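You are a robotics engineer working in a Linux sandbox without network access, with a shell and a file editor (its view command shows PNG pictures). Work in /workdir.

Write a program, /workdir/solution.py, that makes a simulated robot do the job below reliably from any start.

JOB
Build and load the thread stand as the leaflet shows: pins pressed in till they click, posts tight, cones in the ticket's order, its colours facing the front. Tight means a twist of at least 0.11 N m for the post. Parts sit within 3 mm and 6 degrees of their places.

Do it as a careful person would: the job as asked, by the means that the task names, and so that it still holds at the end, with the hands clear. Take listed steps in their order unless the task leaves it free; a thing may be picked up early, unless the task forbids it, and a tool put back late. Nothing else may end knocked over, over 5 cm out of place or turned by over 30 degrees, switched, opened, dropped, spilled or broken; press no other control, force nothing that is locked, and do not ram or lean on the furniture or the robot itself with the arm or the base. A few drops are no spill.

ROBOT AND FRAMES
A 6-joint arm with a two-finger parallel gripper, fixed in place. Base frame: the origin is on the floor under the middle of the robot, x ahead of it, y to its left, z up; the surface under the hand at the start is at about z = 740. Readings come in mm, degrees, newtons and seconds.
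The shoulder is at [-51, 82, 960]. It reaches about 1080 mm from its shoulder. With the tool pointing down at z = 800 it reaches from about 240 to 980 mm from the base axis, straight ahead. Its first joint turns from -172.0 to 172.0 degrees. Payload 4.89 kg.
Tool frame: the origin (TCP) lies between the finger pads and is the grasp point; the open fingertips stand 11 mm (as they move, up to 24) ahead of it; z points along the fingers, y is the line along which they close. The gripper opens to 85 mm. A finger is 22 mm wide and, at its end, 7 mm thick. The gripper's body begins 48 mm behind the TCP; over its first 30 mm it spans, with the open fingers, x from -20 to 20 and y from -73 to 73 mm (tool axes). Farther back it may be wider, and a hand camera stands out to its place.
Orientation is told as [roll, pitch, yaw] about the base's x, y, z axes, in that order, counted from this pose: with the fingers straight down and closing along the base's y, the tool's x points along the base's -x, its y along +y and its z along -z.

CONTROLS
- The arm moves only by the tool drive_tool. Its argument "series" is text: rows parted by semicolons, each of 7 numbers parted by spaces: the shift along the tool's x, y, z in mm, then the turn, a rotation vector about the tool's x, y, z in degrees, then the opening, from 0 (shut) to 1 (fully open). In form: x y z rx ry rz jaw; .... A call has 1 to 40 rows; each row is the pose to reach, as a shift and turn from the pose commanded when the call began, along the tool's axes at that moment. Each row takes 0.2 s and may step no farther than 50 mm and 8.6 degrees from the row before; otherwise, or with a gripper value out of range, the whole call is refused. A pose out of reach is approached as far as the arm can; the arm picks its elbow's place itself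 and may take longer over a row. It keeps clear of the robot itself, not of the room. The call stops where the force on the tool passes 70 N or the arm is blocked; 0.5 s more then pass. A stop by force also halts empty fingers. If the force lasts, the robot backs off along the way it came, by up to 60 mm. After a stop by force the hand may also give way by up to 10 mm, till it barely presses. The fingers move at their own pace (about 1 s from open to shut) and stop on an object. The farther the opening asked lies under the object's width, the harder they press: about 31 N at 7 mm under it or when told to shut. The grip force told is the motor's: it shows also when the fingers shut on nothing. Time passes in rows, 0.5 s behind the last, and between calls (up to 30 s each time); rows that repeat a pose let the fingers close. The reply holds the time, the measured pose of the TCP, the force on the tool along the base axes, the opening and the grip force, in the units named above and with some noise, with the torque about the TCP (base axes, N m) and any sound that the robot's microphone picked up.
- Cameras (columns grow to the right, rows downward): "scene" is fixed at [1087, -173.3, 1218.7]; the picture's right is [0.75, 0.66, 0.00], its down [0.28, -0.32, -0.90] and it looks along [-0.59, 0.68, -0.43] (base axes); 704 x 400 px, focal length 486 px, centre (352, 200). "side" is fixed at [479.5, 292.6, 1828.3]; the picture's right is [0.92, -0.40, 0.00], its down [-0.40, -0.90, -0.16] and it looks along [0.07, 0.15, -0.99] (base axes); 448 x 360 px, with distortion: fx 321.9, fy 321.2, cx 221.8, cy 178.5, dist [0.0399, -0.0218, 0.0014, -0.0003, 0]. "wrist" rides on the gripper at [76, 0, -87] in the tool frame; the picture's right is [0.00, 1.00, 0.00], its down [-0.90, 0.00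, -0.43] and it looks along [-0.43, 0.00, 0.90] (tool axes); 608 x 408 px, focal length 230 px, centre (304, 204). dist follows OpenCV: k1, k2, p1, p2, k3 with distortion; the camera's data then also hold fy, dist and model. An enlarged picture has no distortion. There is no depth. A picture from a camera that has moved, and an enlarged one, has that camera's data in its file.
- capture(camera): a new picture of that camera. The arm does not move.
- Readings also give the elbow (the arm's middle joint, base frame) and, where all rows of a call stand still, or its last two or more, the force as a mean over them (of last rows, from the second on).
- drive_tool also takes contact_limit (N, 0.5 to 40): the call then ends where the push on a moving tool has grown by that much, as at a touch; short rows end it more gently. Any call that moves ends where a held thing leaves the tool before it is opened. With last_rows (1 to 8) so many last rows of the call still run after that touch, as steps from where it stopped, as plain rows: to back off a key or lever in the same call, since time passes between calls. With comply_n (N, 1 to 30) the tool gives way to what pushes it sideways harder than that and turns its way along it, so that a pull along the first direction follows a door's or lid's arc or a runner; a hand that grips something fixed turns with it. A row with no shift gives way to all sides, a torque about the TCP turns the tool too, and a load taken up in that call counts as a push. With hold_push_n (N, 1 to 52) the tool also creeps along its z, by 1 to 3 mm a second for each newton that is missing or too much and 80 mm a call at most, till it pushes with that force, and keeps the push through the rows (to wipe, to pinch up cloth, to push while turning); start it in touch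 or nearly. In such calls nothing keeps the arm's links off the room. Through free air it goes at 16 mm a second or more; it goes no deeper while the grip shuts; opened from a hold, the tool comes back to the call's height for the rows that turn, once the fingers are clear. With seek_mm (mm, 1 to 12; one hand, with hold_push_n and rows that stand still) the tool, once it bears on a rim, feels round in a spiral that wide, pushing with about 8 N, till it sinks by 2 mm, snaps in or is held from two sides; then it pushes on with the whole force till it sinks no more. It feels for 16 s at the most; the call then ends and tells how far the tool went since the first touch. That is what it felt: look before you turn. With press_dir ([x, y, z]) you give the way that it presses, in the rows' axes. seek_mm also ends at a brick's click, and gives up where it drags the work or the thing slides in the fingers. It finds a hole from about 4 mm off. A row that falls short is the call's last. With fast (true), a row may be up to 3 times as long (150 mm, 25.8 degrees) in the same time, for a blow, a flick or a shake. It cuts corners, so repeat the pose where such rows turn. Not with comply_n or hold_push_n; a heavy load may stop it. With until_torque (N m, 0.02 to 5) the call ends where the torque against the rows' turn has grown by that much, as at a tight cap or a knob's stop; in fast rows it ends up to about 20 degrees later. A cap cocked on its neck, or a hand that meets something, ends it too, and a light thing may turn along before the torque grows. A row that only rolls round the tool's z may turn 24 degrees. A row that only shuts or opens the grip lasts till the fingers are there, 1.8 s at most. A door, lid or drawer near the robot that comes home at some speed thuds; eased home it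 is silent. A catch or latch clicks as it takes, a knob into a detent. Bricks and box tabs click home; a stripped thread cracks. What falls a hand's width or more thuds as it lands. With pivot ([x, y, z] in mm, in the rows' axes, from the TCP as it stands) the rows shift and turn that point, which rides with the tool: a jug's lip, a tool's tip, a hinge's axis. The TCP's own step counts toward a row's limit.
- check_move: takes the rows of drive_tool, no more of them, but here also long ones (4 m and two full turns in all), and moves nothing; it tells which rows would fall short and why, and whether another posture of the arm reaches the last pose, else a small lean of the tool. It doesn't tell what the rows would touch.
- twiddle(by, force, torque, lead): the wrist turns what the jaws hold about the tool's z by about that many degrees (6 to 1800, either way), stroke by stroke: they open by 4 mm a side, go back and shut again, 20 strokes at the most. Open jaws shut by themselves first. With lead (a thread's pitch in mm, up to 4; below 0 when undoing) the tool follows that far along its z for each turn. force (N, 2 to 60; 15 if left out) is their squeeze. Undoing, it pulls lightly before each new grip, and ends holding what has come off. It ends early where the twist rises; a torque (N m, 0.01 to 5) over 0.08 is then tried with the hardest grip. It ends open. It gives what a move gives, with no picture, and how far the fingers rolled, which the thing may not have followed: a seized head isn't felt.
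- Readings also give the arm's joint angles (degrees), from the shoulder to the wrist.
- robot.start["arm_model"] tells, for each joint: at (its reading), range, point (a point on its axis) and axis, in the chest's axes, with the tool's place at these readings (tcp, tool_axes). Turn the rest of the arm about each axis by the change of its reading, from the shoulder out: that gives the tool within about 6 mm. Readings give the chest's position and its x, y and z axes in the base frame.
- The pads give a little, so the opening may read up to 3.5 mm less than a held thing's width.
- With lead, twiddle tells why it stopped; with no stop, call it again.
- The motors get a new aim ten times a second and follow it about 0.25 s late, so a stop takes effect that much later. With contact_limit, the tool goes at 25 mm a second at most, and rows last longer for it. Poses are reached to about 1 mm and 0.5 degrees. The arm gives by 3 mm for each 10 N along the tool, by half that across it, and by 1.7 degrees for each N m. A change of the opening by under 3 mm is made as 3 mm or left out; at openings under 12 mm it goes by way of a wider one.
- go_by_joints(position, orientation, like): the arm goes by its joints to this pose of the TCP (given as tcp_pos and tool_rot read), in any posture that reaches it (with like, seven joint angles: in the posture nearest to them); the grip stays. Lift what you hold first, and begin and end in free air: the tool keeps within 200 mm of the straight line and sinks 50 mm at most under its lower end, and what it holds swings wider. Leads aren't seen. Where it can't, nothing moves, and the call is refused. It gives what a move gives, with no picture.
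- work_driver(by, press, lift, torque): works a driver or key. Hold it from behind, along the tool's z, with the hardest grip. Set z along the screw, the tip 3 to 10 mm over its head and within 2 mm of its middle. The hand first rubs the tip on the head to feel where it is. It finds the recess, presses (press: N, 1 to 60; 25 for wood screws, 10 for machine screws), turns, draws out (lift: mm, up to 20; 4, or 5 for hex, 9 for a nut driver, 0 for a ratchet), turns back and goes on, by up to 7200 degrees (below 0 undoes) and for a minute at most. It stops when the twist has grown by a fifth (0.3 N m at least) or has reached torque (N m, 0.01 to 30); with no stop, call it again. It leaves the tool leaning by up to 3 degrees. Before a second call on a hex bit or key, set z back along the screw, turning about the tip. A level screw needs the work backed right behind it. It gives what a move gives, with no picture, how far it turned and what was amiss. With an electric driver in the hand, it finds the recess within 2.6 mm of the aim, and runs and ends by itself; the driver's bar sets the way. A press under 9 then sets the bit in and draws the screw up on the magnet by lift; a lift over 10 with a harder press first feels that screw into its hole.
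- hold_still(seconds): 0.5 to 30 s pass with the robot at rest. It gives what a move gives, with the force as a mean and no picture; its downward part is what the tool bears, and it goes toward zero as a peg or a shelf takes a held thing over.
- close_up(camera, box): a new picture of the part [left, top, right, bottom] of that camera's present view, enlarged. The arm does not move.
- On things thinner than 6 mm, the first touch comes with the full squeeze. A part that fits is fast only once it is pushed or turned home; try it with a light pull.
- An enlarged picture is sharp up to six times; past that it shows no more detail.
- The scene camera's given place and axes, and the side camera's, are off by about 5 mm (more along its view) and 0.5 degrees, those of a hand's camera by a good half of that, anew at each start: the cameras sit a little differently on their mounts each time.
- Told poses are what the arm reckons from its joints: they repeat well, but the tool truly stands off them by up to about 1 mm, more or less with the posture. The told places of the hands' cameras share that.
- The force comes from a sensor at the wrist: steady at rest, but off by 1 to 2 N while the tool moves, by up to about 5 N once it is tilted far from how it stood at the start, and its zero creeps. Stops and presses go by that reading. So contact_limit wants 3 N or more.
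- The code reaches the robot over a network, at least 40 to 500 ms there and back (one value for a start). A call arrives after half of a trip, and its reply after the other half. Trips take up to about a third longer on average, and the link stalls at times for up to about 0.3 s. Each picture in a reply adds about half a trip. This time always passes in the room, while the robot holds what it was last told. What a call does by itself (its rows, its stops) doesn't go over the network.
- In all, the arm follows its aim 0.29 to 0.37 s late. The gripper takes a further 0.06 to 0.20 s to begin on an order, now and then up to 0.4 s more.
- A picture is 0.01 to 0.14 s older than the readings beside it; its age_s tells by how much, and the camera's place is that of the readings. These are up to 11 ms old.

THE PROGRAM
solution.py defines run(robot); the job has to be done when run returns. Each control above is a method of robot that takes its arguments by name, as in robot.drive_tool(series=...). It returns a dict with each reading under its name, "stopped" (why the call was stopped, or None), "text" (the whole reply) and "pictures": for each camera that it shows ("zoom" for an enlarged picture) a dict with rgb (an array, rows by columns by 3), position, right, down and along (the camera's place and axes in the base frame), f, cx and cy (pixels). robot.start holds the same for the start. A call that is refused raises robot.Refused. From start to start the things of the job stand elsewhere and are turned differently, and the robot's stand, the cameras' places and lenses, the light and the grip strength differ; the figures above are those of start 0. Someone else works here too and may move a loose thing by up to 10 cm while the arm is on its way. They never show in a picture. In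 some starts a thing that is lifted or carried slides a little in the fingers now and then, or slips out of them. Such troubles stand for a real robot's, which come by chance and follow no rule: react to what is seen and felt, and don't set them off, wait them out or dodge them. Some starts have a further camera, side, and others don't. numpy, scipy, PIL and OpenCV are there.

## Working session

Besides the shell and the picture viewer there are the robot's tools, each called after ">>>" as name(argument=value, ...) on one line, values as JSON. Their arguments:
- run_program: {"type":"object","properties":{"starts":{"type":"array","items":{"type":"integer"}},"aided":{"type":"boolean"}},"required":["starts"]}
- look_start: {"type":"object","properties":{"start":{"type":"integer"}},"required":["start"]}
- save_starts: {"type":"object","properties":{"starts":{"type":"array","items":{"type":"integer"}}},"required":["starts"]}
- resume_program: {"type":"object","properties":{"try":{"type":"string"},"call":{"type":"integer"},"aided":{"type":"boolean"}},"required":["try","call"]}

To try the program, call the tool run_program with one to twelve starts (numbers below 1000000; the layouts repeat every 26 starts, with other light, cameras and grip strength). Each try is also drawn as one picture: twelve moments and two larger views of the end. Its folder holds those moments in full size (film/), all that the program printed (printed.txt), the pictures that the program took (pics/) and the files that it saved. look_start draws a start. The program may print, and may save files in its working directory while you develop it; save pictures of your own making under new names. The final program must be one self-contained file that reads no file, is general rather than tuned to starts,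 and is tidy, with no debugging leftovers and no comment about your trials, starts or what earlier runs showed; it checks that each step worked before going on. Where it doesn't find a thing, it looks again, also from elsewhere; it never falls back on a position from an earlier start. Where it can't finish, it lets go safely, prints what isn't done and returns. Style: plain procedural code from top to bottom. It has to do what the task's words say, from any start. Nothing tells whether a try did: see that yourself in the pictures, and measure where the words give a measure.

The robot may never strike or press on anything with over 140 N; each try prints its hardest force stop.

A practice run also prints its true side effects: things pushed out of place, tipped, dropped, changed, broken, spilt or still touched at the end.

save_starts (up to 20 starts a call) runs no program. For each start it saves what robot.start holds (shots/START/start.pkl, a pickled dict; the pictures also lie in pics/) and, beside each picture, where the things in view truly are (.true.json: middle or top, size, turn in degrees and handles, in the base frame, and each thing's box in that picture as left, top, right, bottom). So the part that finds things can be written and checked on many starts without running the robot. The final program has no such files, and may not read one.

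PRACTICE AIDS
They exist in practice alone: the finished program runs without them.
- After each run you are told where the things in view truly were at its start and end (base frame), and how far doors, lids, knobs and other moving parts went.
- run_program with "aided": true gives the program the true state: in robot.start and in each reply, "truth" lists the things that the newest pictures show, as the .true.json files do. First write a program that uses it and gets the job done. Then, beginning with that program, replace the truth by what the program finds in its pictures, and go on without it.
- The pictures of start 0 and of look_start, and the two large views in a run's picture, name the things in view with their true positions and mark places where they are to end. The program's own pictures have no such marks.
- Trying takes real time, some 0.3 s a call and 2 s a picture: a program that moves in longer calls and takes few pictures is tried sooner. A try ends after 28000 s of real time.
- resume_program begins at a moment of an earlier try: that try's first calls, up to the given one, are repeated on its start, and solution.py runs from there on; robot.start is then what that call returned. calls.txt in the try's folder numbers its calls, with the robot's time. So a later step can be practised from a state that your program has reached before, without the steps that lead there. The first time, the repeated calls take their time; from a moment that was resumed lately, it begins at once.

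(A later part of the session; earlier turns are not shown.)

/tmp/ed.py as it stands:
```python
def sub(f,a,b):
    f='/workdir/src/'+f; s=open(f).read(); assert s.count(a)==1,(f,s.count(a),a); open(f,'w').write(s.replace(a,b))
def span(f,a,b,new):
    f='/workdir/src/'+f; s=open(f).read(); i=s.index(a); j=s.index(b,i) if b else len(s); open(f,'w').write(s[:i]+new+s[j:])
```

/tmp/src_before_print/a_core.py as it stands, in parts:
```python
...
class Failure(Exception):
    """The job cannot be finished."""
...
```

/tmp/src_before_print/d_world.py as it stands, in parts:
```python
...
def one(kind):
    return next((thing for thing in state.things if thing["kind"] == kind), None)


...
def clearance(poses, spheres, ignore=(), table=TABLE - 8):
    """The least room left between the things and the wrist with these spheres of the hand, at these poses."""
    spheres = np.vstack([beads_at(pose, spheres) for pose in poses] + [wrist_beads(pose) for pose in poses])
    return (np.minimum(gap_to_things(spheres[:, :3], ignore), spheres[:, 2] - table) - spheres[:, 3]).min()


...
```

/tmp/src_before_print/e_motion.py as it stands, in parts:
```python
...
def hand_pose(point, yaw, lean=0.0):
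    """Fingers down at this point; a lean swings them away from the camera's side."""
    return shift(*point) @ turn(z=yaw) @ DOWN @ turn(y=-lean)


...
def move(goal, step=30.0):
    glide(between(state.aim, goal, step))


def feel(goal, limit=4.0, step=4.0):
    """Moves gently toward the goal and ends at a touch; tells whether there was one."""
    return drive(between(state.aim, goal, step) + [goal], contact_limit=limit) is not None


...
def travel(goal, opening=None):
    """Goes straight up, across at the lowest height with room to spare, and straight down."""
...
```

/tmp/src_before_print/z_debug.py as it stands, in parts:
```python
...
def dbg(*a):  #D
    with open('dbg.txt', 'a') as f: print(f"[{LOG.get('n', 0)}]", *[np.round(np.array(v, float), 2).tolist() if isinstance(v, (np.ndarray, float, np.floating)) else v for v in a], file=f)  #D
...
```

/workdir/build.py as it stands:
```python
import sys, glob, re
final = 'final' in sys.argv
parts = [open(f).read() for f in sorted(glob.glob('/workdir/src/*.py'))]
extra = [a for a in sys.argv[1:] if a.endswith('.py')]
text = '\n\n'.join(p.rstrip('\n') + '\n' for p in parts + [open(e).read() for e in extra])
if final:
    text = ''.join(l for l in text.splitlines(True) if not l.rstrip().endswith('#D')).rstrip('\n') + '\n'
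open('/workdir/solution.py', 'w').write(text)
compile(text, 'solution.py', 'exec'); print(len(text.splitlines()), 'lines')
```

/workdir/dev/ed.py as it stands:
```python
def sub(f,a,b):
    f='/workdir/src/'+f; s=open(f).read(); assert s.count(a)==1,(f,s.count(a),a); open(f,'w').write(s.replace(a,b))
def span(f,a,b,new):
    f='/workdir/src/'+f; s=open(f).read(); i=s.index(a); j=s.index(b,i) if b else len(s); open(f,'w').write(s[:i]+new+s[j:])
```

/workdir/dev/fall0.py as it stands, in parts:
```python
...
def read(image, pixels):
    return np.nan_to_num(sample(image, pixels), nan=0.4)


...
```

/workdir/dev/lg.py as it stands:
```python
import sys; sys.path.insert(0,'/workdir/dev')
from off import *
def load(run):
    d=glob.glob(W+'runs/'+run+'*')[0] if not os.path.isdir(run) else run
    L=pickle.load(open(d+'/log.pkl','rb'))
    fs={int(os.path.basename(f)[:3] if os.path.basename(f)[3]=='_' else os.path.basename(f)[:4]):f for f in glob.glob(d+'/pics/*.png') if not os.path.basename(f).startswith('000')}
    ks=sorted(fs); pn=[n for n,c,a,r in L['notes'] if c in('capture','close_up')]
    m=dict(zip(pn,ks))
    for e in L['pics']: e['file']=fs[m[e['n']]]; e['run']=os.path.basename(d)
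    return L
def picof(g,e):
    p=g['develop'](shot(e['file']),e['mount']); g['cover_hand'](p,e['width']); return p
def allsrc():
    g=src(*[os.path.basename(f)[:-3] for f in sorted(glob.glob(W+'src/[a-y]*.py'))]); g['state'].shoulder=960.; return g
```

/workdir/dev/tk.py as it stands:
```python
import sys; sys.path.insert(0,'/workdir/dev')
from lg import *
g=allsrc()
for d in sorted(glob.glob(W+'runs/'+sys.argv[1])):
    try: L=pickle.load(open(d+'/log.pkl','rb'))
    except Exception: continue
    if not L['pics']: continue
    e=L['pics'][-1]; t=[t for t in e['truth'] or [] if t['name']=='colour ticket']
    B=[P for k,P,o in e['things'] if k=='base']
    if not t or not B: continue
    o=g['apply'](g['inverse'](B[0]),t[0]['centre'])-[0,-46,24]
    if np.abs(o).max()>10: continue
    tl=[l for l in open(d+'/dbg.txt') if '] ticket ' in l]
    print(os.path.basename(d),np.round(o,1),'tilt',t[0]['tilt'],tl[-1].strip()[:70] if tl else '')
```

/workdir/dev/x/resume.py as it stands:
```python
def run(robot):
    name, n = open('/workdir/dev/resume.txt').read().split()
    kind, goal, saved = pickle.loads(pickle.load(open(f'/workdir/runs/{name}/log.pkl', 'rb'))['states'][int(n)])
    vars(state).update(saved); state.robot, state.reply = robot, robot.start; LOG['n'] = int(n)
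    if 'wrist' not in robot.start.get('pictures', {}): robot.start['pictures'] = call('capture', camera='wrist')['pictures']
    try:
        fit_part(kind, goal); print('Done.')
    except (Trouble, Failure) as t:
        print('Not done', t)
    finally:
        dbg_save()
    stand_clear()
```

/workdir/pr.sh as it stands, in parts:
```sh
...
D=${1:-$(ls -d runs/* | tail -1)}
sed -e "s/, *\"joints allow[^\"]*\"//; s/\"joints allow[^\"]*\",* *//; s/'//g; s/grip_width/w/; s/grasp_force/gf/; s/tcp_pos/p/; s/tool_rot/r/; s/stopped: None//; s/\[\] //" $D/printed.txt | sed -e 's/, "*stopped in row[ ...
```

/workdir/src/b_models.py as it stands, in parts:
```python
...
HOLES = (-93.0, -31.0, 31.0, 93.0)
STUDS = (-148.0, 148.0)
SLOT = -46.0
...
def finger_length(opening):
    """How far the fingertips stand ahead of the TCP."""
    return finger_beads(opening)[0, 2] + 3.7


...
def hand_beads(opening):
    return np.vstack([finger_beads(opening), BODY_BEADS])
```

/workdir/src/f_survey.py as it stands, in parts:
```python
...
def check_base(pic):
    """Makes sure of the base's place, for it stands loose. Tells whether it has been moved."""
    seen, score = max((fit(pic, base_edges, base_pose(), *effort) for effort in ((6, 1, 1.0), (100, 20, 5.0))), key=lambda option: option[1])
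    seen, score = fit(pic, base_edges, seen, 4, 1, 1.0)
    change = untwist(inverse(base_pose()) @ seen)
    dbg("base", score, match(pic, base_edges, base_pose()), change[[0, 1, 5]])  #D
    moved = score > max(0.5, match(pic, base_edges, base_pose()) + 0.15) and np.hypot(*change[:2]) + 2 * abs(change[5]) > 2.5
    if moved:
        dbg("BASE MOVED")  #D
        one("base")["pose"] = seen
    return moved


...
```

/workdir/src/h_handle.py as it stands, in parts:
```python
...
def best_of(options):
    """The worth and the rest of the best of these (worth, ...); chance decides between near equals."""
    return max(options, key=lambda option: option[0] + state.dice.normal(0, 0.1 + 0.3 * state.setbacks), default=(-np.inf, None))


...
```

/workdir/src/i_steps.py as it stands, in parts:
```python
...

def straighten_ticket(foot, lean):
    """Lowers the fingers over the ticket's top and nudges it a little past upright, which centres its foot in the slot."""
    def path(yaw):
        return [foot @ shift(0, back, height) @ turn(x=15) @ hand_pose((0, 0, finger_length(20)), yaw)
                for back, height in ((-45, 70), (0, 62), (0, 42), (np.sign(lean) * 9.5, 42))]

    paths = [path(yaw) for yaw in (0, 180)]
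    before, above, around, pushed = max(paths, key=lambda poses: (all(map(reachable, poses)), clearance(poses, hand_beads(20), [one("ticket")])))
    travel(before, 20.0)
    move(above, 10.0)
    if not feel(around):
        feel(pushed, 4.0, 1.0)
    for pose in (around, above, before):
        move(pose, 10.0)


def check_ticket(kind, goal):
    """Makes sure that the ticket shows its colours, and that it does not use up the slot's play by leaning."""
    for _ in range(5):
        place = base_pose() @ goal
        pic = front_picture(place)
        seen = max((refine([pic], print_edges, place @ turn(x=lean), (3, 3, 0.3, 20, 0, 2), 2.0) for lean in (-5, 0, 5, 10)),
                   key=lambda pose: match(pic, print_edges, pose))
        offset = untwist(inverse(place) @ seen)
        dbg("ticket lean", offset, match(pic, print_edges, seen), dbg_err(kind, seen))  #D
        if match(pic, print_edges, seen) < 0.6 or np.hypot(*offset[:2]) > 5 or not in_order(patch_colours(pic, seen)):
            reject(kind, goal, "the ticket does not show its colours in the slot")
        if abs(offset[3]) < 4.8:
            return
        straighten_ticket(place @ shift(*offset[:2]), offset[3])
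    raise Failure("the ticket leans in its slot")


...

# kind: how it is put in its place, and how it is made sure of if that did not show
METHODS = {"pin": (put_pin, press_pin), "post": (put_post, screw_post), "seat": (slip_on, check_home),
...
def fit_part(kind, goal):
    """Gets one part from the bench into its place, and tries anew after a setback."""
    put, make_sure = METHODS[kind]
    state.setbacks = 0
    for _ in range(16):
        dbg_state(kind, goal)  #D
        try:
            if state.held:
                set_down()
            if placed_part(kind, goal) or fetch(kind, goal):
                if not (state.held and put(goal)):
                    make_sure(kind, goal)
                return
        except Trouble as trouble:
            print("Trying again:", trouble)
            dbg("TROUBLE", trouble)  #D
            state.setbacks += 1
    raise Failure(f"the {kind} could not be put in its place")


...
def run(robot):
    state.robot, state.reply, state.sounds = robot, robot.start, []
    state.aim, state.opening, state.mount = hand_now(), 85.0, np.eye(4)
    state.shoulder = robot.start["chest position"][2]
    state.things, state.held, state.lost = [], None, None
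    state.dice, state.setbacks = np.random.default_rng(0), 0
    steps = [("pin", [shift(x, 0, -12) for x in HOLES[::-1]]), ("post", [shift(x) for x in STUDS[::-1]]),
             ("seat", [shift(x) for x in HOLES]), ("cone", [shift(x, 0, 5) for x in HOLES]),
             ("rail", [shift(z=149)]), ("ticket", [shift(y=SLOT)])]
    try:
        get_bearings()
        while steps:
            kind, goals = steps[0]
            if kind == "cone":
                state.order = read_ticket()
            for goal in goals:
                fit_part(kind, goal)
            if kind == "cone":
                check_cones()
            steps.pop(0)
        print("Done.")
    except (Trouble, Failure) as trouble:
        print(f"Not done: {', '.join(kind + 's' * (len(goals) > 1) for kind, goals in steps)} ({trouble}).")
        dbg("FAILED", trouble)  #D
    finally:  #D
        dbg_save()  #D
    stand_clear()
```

```bash
cd /workdir && python3 - <<'E'
import sys; sys.path.insert(0,'dev')
from ed import *
span('i_steps.py','def straighten_ticket(','def check_ticket','''def straighten_ticket(foot, lean):
    """Lowers the fingers over the ticket's top and nudges it a little past upright, which centres its foot in the slot."""
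    top = 1 - 48 * np.sin(np.radians(lean))
    paths = [[foot @ shift(0, back, height) @ turn(x=30) @ hand_pose((0, 0, finger_length(20)), yaw)
              for back, height in ((-45, 70), (top, 62), (top, 39), (1 + 8 * np.sign(lean), 39))] for yaw in (0, 180)]
    room, path = best_of([(clearance(path, hand_beads(20), [one("ticket")]), path) for path in paths if all(map(reachable, path))])
    dbg("straighten", room)  #D
    if room < 3:
        raise Failure("the ticket leans in its slot, and the hand has no room to straighten it")
    before, above, around, pushed = path
    travel(before, 20.0)
    move(above, 10.0)
    if not feel(around):
        feel(pushed, 4.0, 1.0)
        move(around, 5.0)
    move(above, 10.0)
    move(before, 10.0)


''')
sub('i_steps.py','''    steps = [("pin", [shift(x, 0, -12) for x in HOLES[::-1]]), ("post", [shift(x) for x in STUDS[::-1]]),
             ("seat", [shift(x) for x in HOLES]), ("cone", [shift(x, 0, 5) for x in HOLES]),
             ("rail", [shift(z=149)]), ("ticket", [shift(y=SLOT)])]
''','''    steps = list(STEPS)
''')
sub('i_steps.py','''# kind: how it is put in its place''','''# The parts in their order, with their places on the base. The ticket goes in close by the rail, which is then checked again.
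STEPS = [("pin", [shift(x, 0, -12) for x in HOLES[::-1]]), ("post", [shift(x) for x in STUDS[::-1]]),
         ("seat", [shift(x) for x in HOLES]), ("cone", [shift(x, 0, 5) for x in HOLES]),
         ("rail", [shift(z=149)]), ("ticket", [shift(y=SLOT)]), ("rail", [shift(z=149)])]

# kind: how it is put in its place''')
sub('i_steps.py','''        print(f"Not done: {', '.join(kind + 's' * (len(goals) > 1) for kind, goals in steps)} ({trouble}).")
''','''        print(f"Not done: {', '.join(kind + 's' * (len(goals) > 1) for kind, goals in steps[:-1] or steps)} ({trouble}).")
''')
E
python3 - <<'E'
import sys; sys.path.insert(0,'/workdir/dev')
from lg import *
g=allsrc(); st=g['state']; g['dbg']=lambda *a:0
L=load('033_start66'); e=L['pics'][-1]
st.things=[dict(kind=k,on=None,pose=P) for k,P,o in e['things']]
shift,turn=g['shift'],g['turn']
for bx,by in ((630,347),(594,523),(560,600),(660,300),(700,450)):
  B0=g['base_pose'](); D=shift(bx-B0[0,3],by-B0[1,3])
  for t in st.things: t['pose']=D@t['pose']
  foot=g['base_pose']()@shift(y=-45)
  for lean in (6.3,-6.3):
    top=1-48*np.sin(np.radians(lean))
    out=[]
    for yaw in (0,180):
        path=[foot @ shift(0, back, height) @ turn(x=30) @ g['hand_pose']((0, 0, g['finger_length'](20)), yaw) for back, height in ((-45, 70), (top, 62), (top, 39), (1 + 8 * np.sign(lean), 39))]
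        out.append((all(map(g['reachable'],path)),[round(float(g['clearance']([p],g['hand_beads'](20),[g['one']('ticket')])),1) for p in path]))
    print(bx,by,lean,out)
E
```

```text
630 347 6.3 [(True, [42.0, 22.1, 19.9, 11.4]), (True, [42.0, 22.1, 19.9, 11.4])]
630 347 -6.3 [(True, [42.0, 13.5, 13.5, 21.2]), (True, [42.0, 13.5, 13.5, 21.2])]
594 523 6.3 [(True, [42.0, 22.1, 19.9, 11.4]), (True, [42.0, 22.1, 19.9, 11.4])]
594 523 -6.3 [(True, [42.0, 13.5, 13.5, 21.2]), (True, [42.0, 13.5, 13.5, 21.2])]
560 600 6.3 [(True, [42.0, 22.1, 19.9, 11.4]), (True, [42.0, 22.1, 19.9, 11.4])]
560 600 -6.3 [(True, [42.0, 13.5, 13.5, 21.2]), (True, [42.0, 13.5, 13.5, 21.2])]
660 300 6.3 [(True, [42.0, 22.1, 19.9, 11.4]), (True, [42.0, 22.1, 19.9, 11.4])]
660 300 -6.3 [(True, [42.0, 13.5, 13.5, 21.2]), (True, [42.0, 13.5, 13.5, 21.2])]
700 450 6.3 [(True, [42.0, 22.1, 19.9, 11.4]), (True, [42.0, 22.1, 19.9, 11.4])]
700 450 -6.3 [(True, [42.0, 13.5, 13.5, 21.2]), (True, [42.0, 13.5, 13.5, 21.2])]
```

```bash
cd /workdir && python3 - <<'E'
import sys; sys.path.insert(0,'dev')
from ed import *
sub('i_steps.py','''((-45, 70), (top, 62), (top, 39), (1 + 8 * np.sign(lean), 39))]''','''((-45, 70), (top, 62), (top, 39), (1 + 8 * np.sign(lean), 39), (1, 39), (1, 62))]''')
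span('i_steps.py','    before, above, around, pushed = path','def check_ticket','''    before, above, around, pushed, eased, lifted = path
    travel(before, 20.0)
    move(above, 10.0)
    if not feel(around):
        feel(pushed, 4.0, 1.0)
        move(eased, 5.0)
    move(lifted, 10.0)
    move(before, 10.0)


''')
E
python3 build.py dev/x/resume.py
```

```text
2040 lines
```

>>> resume_program(try="030_start66", call=530, aided=true)

```text
start 66: the program ran to its end; ended at 1456 s after 76 calls; force stops 0; side effects: none; picture: runs/034_start66/film.png
truly, at the start (base frame, mm): cone seat middle [570.0, 800.0, 751.0], turned -171.0 degrees; embroidery cone middle [775.0, 27.0, 783.0], turned -12.0 degrees; cone seat middle [305.0, 410.0, 751.0], turned -146.0 degrees; embroidery cone middle [849.0, 215.0, 783.0], turned -31.0 degrees; cone seat middle [223.0, 630.0, 751.0], turned -14.0 degrees; embroidery cone middle [749.0, 129.0, 783.0], turned -46.0 degrees; cone seat middle [473.0, 279.0, 751.0], turned 99.0 degrees; embroidery cone middle [916.0, 158.0, 783.0], turned -159.0 degrees; guide rail middle [757.0, 393.0, 746.0], turned -44.0 degrees; colour ticket middle [579.0, 201.0, 772.0], turned -30.0 degrees; spool pin middle [305.0, 556.0, 788.0], turned -29.0 degrees; spool pin middle [349.0, 531.0, 788.0], turned -29.0 degrees; spool pin middle [392.0, 507.0, 788.0], turned -29.0 degrees; spool pin middle [436.0, 482.0, 788.0], turned -29.0 degrees; post middle [348.0, 601.0, 826.0], turned -29.0 degrees; post middle [452.0, 542.0, 826.0], turned -29.0 degrees
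truly, at the end (base frame, mm): embroidery cone middle [564.0, 411.0, 808.0], turned -72.0 degrees; cone seat middle [564.0, 412.0, 771.0], turned 167.0 degrees; embroidery cone middle [607.0, 368.0, 808.0], turned 30.0 degrees; cone seat middle [652.0, 325.0, 771.0], turned 54.0 degrees; embroidery cone middle [652.0, 325.0, 808.0], turned 2.0 degrees; embroidery cone middle [695.0, 281.0, 808.0], turned -99.0 degrees; guide rail middle [630.0, 347.0, 916.0], turned -45.0 degrees; colour ticket middle [598.0, 314.0, 784.0], turned -45.0 degrees; post middle [735.0, 242.0, 843.0], turned -27.0 degrees; post middle [525.0, 451.0, 843.0], turned -27.0 degrees; thread stand base middle [623.0, 340.0, 756.0], turned -45.0 degrees; ticket block middle [579.0, 201.0, 750.0], turned -30.0 degrees
Done.
```

```bash
cd /workdir && cut -c1-170 $(ls -d runs/*_start66 | tail -1)/dbg.txt | tail -8
```

```text
[560] straighten 10.93
[571] ticket lean [0.7, 0.91, 0.09, 6.37, -0.0, 0.05] 0.73 e[-0.9, -0.9, -0.1]t6/6
[571] straighten 11.0
[582] ticket lean [0.84, 0.99, 0.13, 6.37, -0.01, 0.12] 0.73 e[-0.8, -1.0, -0.0]t6/6
[582] straighten 10.85
[593] ticket lean [0.84, 1.27, 0.12, 6.48, -0.01, 0.17] 0.74 e[-0.6, -0.8, -0.0]t6/6
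[593] straighten 10.65
[604] ticket lean [0.84, 1.36, -0.07, 0.1, 0.01, 0.16] 0.8 e[-0.7, -0.9, -0.1]t0/0
```

```bash
cd /workdir && sed -i 's/(1 + 8 \* np.sign(lean), 39), (1, 39), (1, 62))/(2 + 9 * np.sign(lean), 39), (2, 39), (2, 62))/' src/i_steps.py && python3 build.py
cat > dev/rep.py <<'E'
"short report of aided runs: troubles, ticket lean, final truth in the base frame"
import sys; sys.path.insert(0,'/workdir/dev')
from lg import *
for d in sorted(glob.glob(W+'runs/'+sys.argv[1]+'*')):
    print(os.path.basename(d), open(d+'/printed.txt').read().strip().replace('Trying again: ','').replace('\n',' | ')[:400])
    if os.path.exists(d+'/dbg.txt'):
        ls=[l for l in open(d+'/dbg.txt')]
        print('   lean',[(l.split('[')[2].split(',')[3],l.split()[-1].split('t')[-1]) for l in ls if 'ticket lean [' in l],'moved',sum('BASE MOVED' in l for l in ls))
E
```

```text
2026 lines
```

>>> run_program(starts=[80,81,82,83,84,85], aided=true)

```text
start 80: the program ran to its end; ended at 1135 s after 411 calls; force stops 0; side effects: none; picture: runs/035_start80/film.png
truly, at the start (base frame, mm): cone seat middle [380.0, 414.0, 751.0], turned 171.0 degrees; embroidery cone middle [707.0, 145.0, 783.0], turned 139.0 degrees; cone seat middle [433.0, 347.0, 751.0], turned 77.0 degrees; embroidery cone middle [682.0, 292.0, 783.0], turned 122.0 degrees; cone seat middle [204.0, 672.0, 751.0], turned 169.0 degrees; embroidery cone middle [598.0, 214.0, 783.0], turned -73.0 degrees; cone seat middle [303.0, 578.0, 751.0], turned -134.0 degrees; embroidery cone middle [777.0, 198.0, 783.0], turned -78.0 degrees; guide rail middle [582.0, 530.0, 746.0], turned -47.0 degrees; colour ticket middle [524.0, 267.0, 772.0], turned -56.0 degrees; spool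 pin middle [307.0, 826.0, 788.0], turned -59.0 degrees; spool pin middle [333.0, 784.0, 788.0], turned -59.0 degrees; spool pin middle [358.0, 741.0, 788.0], turned -59.0 degrees; spool pin middle [384.0, 698.0, 788.0], turned -59.0 degrees; post middle [366.0, 844.0, 826.0], turned -59.0 degrees; post middle [428.0, 741.0, 826.0], turned -59.0 degrees
truly, at the end (base frame, mm): cone seat middle [502.0, 474.0, 771.0], turned 156.0 degrees; embroidery cone middle [458.0, 518.0, 808.0], turned 79.0 degrees; cone seat middle [458.0, 518.0, 771.0], turned 47.0 degrees; embroidery cone middle [501.0, 475.0, 808.0], turned 122.0 degrees; cone seat middle [589.0, 387.0, 771.0], turned 139.0 degrees; embroidery cone middle [546.0, 430.0, 808.0], turned 3.0 degrees; cone seat middle [545.0, 430.0, 771.0], turned -148.0 degrees; embroidery cone middle [590.0, 387.0, 808.0], turned -18.0 degrees; guide rail middle [523.0, 453.0, 916.0], turned -45.0 degrees; colour ticket middle [492.0, 421.0, 784.0], turned -45.0 degrees; spool pin middle [457.0, 518.0, 783.0], turned -75.0 degrees; spool pin middle [501.0, 474.0, 783.0], turned -105.0 degrees; spool pin middle [545.0, 430.0, 783.0], turned -134.0 degrees; spool pin middle [589.0, 387.0, 783.0], turned -119.0 degrees; post middle [418.0, 557.0, 843.0], turned -56.0 degrees; post middle [628.0, 348.0, 843.0], turned -41.0 degrees
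Trying again: the ticket slipped out of the fingers
Done.

start 81: the program ran to its end; ended at 979 s after 390 calls; force stops 0; side effects: none; picture: runs/035_start81/film.png
truly, at the start (base frame, mm): cone seat middle [355.0, 552.0, 751.0], turned 26.0 degrees; embroidery cone middle [765.0, 105.0, 783.0], turned -65.0 degrees; cone seat middle [251.0, 551.0, 751.0], turned 164.0 degrees; embroidery cone middle [826.0, 338.0, 783.0], turned -24.0 degrees; cone seat middle [485.0, 377.0, 751.0], turned 148.0 degrees; embroidery cone middle [739.0, 207.0, 783.0], turned -32.0 degrees; cone seat middle [369.0, 454.0, 751.0], turned 155.0 degrees; embroidery cone middle [845.0, 250.0, 783.0], turned -30.0 degrees; guide rail middle [658.0, 507.0, 746.0], turned -49.0 degrees; colour ticket middle [564.0, 259.0, 772.0], turned -83.0 degrees; spool pin middle [288.0, 725.0, 788.0], turned -37.0 degrees; spool pin middle [328.0, 695.0, 788.0], turned -37.0 degrees; spool pin middle [367.0, 665.0, 788.0], turned -37.0 degrees; spool pin middle [407.0, 634.0, 788.0], turned -37.0 degrees; post middle [336.0, 764.0, 826.0], turned -37.0 degrees; post middle [432.0, 691.0, 826.0], turned -37.0 degrees
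truly, at the end (base frame, mm): cone seat middle [662.0, 384.0, 771.0], turned -2.0 degrees; embroidery cone middle [532.0, 515.0, 808.0], turned -125.0 degrees; cone seat middle [618.0, 428.0, 771.0], turned 164.0 degrees; embroidery cone middle [575.0, 472.0, 808.0], turned -69.0 degrees; cone seat middle [575.0, 471.0, 771.0], turned 147.0 degrees; embroidery cone middle [619.0, 428.0, 808.0], turned -77.0 degrees; cone seat middle [531.0, 515.0, 771.0], turned 125.0 degrees; embroidery cone middle [662.0, 384.0, 808.0], turned 30.0 degrees; guide rail middle [597.0, 449.0, 916.0], turned -45.0 degrees; colour ticket middle [562.0, 417.0, 784.0], turned -45.0 degrees; spool pin middle [531.0, 515.0, 783.0], turned -91.0 degrees; spool pin middle [575.0, 471.0, 783.0], turned -121.0 degrees; spool pin middle [619.0, 427.0, 783.0], turned 31.0 degrees; spool pin middle [662.0, 383.0, 783.0], turned -15.0 degrees; post middle [492.0, 554.0, 843.0], turned -26.0 degrees; post middle [701.0, 344.0, 843.0], turned -47.0 degrees
Trying again: the post slipped out of the fingers
Done.

start 82: the program ran to its end; ended at 1303 s after 476 calls; force stops 0; side effects: none; picture: runs/035_start82/film.png
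truly, at the start (base frame, mm): cone seat middle [308.0, 589.0, 751.0], turned 105.0 degrees; embroidery cone middle [782.0, 149.0, 783.0], turned 56.0 degrees; cone seat middle [442.0, 907.0, 751.0], turned 57.0 degrees; embroidery cone middle [876.0, 393.0, 783.0], turned -26.0 degrees; cone seat middle [324.0, 847.0, 751.0], turned 72.0 degrees; embroidery cone middle [687.0, 217.0, 783.0], turned 25.0 degrees; cone seat middle [425.0, 496.0, 751.0], turned -112.0 degrees; embroidery cone middle [939.0, 342.0, 783.0], turned -72.0 degrees; guide rail middle [718.0, 578.0, 746.0], turned -38.0 degrees; colour ticket middle [514.0, 354.0, 772.0], turned -53.0 degrees; spool pin middle [362.0, 748.0, 788.0], turned -47.0 degrees; spool pin middle [396.0, 712.0, 788.0], turned -47.0 degrees; spool pin middle [430.0, 675.0, 788.0], turned -47.0 degrees; spool pin middle [464.0, 638.0, 788.0], turned -47.0 degrees; post middle [417.0, 778.0, 826.0], turned -47.0 degrees; post middle [498.0, 690.0, 826.0], turned -47.0 degrees
truly, at the end (base frame, mm): cone seat middle [607.0, 510.0, 771.0], turned 104.0 degrees; embroidery cone middle [565.0, 553.0, 808.0], turned -3.0 degrees; cone seat middle [695.0, 422.0, 771.0], turned 42.0 degrees; embroidery cone middle [607.0, 509.0, 808.0], turned 33.0 degrees; cone seat middle [651.0, 465.0, 771.0], turned 72.0 degrees; embroidery cone middle [651.0, 466.0, 808.0], turned 71.0 degrees; cone seat middle [564.0, 553.0, 771.0], turned -142.0 degrees; embroidery cone middle [695.0, 422.0, 808.0], turned -147.0 degrees; guide rail middle [629.0, 487.0, 916.0], turned 135.0 degrees; colour ticket middle [597.0, 456.0, 784.0], turned -45.0 degrees; spool pin middle [563.0, 553.0, 783.0], turned -101.0 degrees; spool pin middle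 [607.0, 510.0, 783.0], turned -120.0 degrees; spool pin middle [651.0, 466.0, 783.0], turned 32.0 degrees; spool pin middle [695.0, 422.0, 783.0], turned -121.0 degrees; post middle [524.0, 592.0, 843.0], turned -41.0 degrees; post middle [734.0, 383.0, 843.0], turned -41.0 degrees
Trying again: the cone slipped out of the fingers
Trying again: the rail slipped out of the fingers
Trying again: the rail is not where it was seen
Done.

start 83: the program ran to its end; ended at 1036 s after 382 calls; force stops 0; side effects: none; picture: runs/035_start83/film.png
truly, at the start (base frame, mm): cone seat middle [181.0, 588.0, 751.0], turned 87.0 degrees; embroidery cone middle [616.0, 102.0, 783.0], turned -63.0 degrees; cone seat middle [446.0, 791.0, 751.0], turned -121.0 degrees; embroidery cone middle [790.0, 233.0, 783.0], turned 155.0 degrees; cone seat middle [543.0, 623.0, 751.0], turned -151.0 degrees; embroidery cone middle [722.0, 187.0, 783.0], turned -33.0 degrees; cone seat middle [237.0, 481.0, 751.0], turned -58.0 degrees; embroidery cone middle [895.0, 202.0, 783.0], turned -66.0 degrees; guide rail middle [735.0, 439.0, 746.0], turned 137.0 degrees; colour ticket middle [576.0, 198.0, 772.0], turned -45.0 degrees; spool pin middle [306.0, 695.0, 788.0], turned -45.0 degrees; spool pin middle [341.0, 659.0, 788.0], turned -45.0 degrees; spool pin middle [376.0, 624.0, 788.0], turned -45.0 degrees; spool pin middle [412.0, 588.0, 788.0], turned -45.0 degrees; post middle [359.0, 726.0, 826.0], turned -45.0 degrees; post middle [443.0, 641.0, 826.0], turned -45.0 degrees
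truly, at the end (base frame, mm): cone seat middle [572.0, 404.0, 771.0], turned 87.0 degrees; embroidery cone middle [528.0, 448.0, 808.0], turned -123.0 degrees; cone seat middle [659.0, 316.0, 771.0], turned -76.0 degrees; embroidery cone middle [572.0, 405.0, 808.0], turned -160.0 degrees; cone seat middle [616.0, 360.0, 771.0], turned -120.0 degrees; embroidery cone middle [616.0, 360.0, 808.0], turned -78.0 degrees; cone seat middle [528.0, 447.0, 771.0], turned -73.0 degrees; embroidery cone middle [659.0, 315.0, 808.0], turned -6.0 degrees; guide rail middle [594.0, 382.0, 916.0], turned 135.0 degrees; colour ticket middle [562.0, 350.0, 784.0], turned -45.0 degrees; spool pin middle [528.0, 447.0, 783.0], turned -75.0 degrees; spool pin middle [572.0, 403.0, 783.0], turned -120.0 degrees; spool pin middle [615.0, 360.0, 783.0], turned 30.0 degrees; spool pin middle [659.0, 316.0, 783.0], turned -105.0 degrees; post middle [489.0, 486.0, 843.0], turned -44.0 degrees; post middle [698.0, 277.0, 843.0], turned -42.0 degrees
Trying again: the seat is not where it was seen
Done.

start 84: the program ran to its end; ended at 1304 s after 487 calls; force stops 0; side effects: none; picture: runs/035_start84/film.png
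truly, at the start (base frame, mm): cone seat middle [225.0, 572.0, 751.0], turned 79.0 degrees; embroidery cone middle [731.0, -22.0, 783.0], turned -51.0 degrees; cone seat middle [481.0, 312.0, 751.0], turned -177.0 degrees; embroidery cone middle [828.0, 205.0, 783.0], turned 21.0 degrees; cone seat middle [287.0, 488.0, 751.0], turned 78.0 degrees; embroidery cone middle [712.0, 96.0, 783.0], turned 106.0 degrees; cone seat middle [386.0, 417.0, 751.0], turned -162.0 degrees; embroidery cone middle [916.0, 155.0, 783.0], turned -83.0 degrees; guide rail middle [750.0, 388.0, 746.0], turned -41.0 degrees; colour ticket middle [563.0, 250.0, 772.0], turned -48.0 degrees; spool pin middle [367.0, 648.0, 788.0], turned -57.0 degrees; spool pin middle [394.0, 606.0, 788.0], turned -57.0 degrees; spool pin middle [421.0, 564.0, 788.0], turned -57.0 degrees; spool pin middle [449.0, 522.0, 788.0], turned -57.0 degrees; post middle [425.0, 668.0, 826.0], turned -57.0 degrees; post middle [491.0, 567.0, 826.0], turned -57.0 degrees
truly, at the end (base frame, mm): cone seat middle [696.0, 281.0, 771.0], turned 94.0 degrees; embroidery cone middle [564.0, 413.0, 808.0], turned -111.0 degrees; cone seat middle [564.0, 413.0, 771.0], turned 127.0 degrees; embroidery cone middle [608.0, 368.0, 808.0], turned 66.0 degrees; cone seat middle [651.0, 325.0, 771.0], turned 78.0 degrees; embroidery cone middle [652.0, 324.0, 808.0], turned 58.0 degrees; cone seat middle [608.0, 369.0, 771.0], turned -162.0 degrees; embroidery cone middle [696.0, 280.0, 808.0], turned -35.0 degrees; guide rail middle [630.0, 347.0, 916.0], turned -45.0 degrees; colour ticket middle [596.0, 312.0, 784.0], turned -45.0 degrees; spool pin middle [564.0, 412.0, 783.0], turned -91.0 degrees; spool pin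 middle [608.0, 369.0, 783.0], turned -121.0 degrees; spool pin middle [651.0, 325.0, 783.0], turned 29.0 degrees; spool pin middle [695.0, 281.0, 783.0], turned -105.0 degrees; post middle [525.0, 451.0, 843.0], turned -72.0 degrees; post middle [734.0, 242.0, 843.0], turned -57.0 degrees
Trying again: the seat slipped out of the fingers
Trying again: the cone slipped out of the fingers
Trying again: the cone slipped out of the fingers
Trying again: the ticket slipped out of the fingers
Done.

start 85: the program ran to its end; ended at 1038 s after 388 calls; force stops 0; side effects: none; picture: runs/035_start85/film.png
truly, at the start (base frame, mm): cone seat middle [200.0, 440.0, 751.0], turned 50.0 degrees; embroidery cone middle [825.0, -58.0, 783.0], turned -50.0 degrees; cone seat middle [518.0, 198.0, 751.0], turned -143.0 degrees; embroidery cone middle [851.0, 177.0, 783.0], turned 22.0 degrees; cone seat middle [375.0, 303.0, 751.0], turned 13.0 degrees; embroidery cone middle [669.0, 37.0, 783.0], turned 51.0 degrees; cone seat middle [450.0, 250.0, 751.0], turned 27.0 degrees; embroidery cone middle [769.0, 40.0, 783.0], turned -21.0 degrees; guide rail middle [695.0, 327.0, 746.0], turned -47.0 degrees; colour ticket middle [574.0, 95.0, 772.0], turned -51.0 degrees; spool pin middle [388.0, 598.0, 788.0], turned -72.0 degrees; spool pin middle [404.0, 550.0, 788.0], turned -72.0 degrees; spool pin middle [419.0, 502.0, 788.0], turned -72.0 degrees; spool pin middle [434.0, 455.0, 788.0], turned -72.0 degrees; post middle [450.0, 602.0, 826.0], turned -72.0 degrees; post middle [487.0, 487.0, 826.0], turned -72.0 degrees
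truly, at the end (base frame, mm): cone seat middle [564.0, 341.0, 771.0], turned 95.0 degrees; embroidery cone middle [564.0, 342.0, 808.0], turned -112.0 degrees; cone seat middle [696.0, 209.0, 771.0], turned -113.0 degrees; embroidery cone middle [608.0, 297.0, 808.0], turned -23.0 degrees; cone seat middle [651.0, 253.0, 771.0], turned 8.0 degrees; embroidery cone middle [651.0, 253.0, 808.0], turned 96.0 degrees; cone seat middle [608.0, 297.0, 771.0], turned 28.0 degrees; embroidery cone middle [696.0, 209.0, 808.0], turned 39.0 degrees; guide rail middle [630.0, 276.0, 916.0], turned -45.0 degrees; colour ticket middle [597.0, 245.0, 784.0], turned -45.0 degrees; spool pin middle [564.0, 341.0, 783.0], turned -105.0 degrees; post middle [525.0, 380.0, 843.0], turned -74.0 degrees; post middle [734.0, 171.0, 843.0], turned -57.0 degrees; thread stand base middle [623.0, 269.0, 756.0], turned -45.0 degrees; leaflet middle [881.0, 403.0, 873.0], turned -53.0 degrees; ticket block middle [574.0, 95.0, 750.0], turned -51.0 degrees
Trying again: the seat is not where it was seen
Done.
```

```bash
cd /workdir && python3 dev/rep.py 035
```

```text
035_start80 the ticket slipped out of the fingers | Done.
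   lean [(' 6.02', '6/6'), (' -4.51', '5/5')] moved 0
035_start81 the post slipped out of the fingers | Done.
   lean [(' 4.1', '4/4')] moved 1
035_start82 the cone slipped out of the fingers | the rail slipped out of the fingers | the rail is not where it was seen | Done.
   lean [(' 6.41', '6/6'), (' -2.79', '3/3')] moved 0
035_start83 the seat is not where it was seen | Done.
   lean [(' 6.48', '6/6'), (' -3.15', '3/4')] moved 0
035_start84 the seat slipped out of the fingers | the cone slipped out of the fingers | the cone slipped out of the fingers | the ticket slipped out of the fingers | Done.
   lean [(' 3.99', '4/4')] moved 0
035_start85 the seat is not where it was seen | Done.
   lean [(' 4.8', '5/5'), (' -2.76', '3/3')] moved 0
```

```bash
cd /workdir && sed -i 's/(2 + 9 \* np.sign(lean), 39)/(1.8 + 8.8 * np.sign(lean), 39)/; s/if abs(offset\[3\]) < 4.8:/if abs(offset[3]) < 4.5:/' src/i_steps.py && python3 build.py && cp -r src /workdir/dev/src_035
```

```text
2026 lines
```

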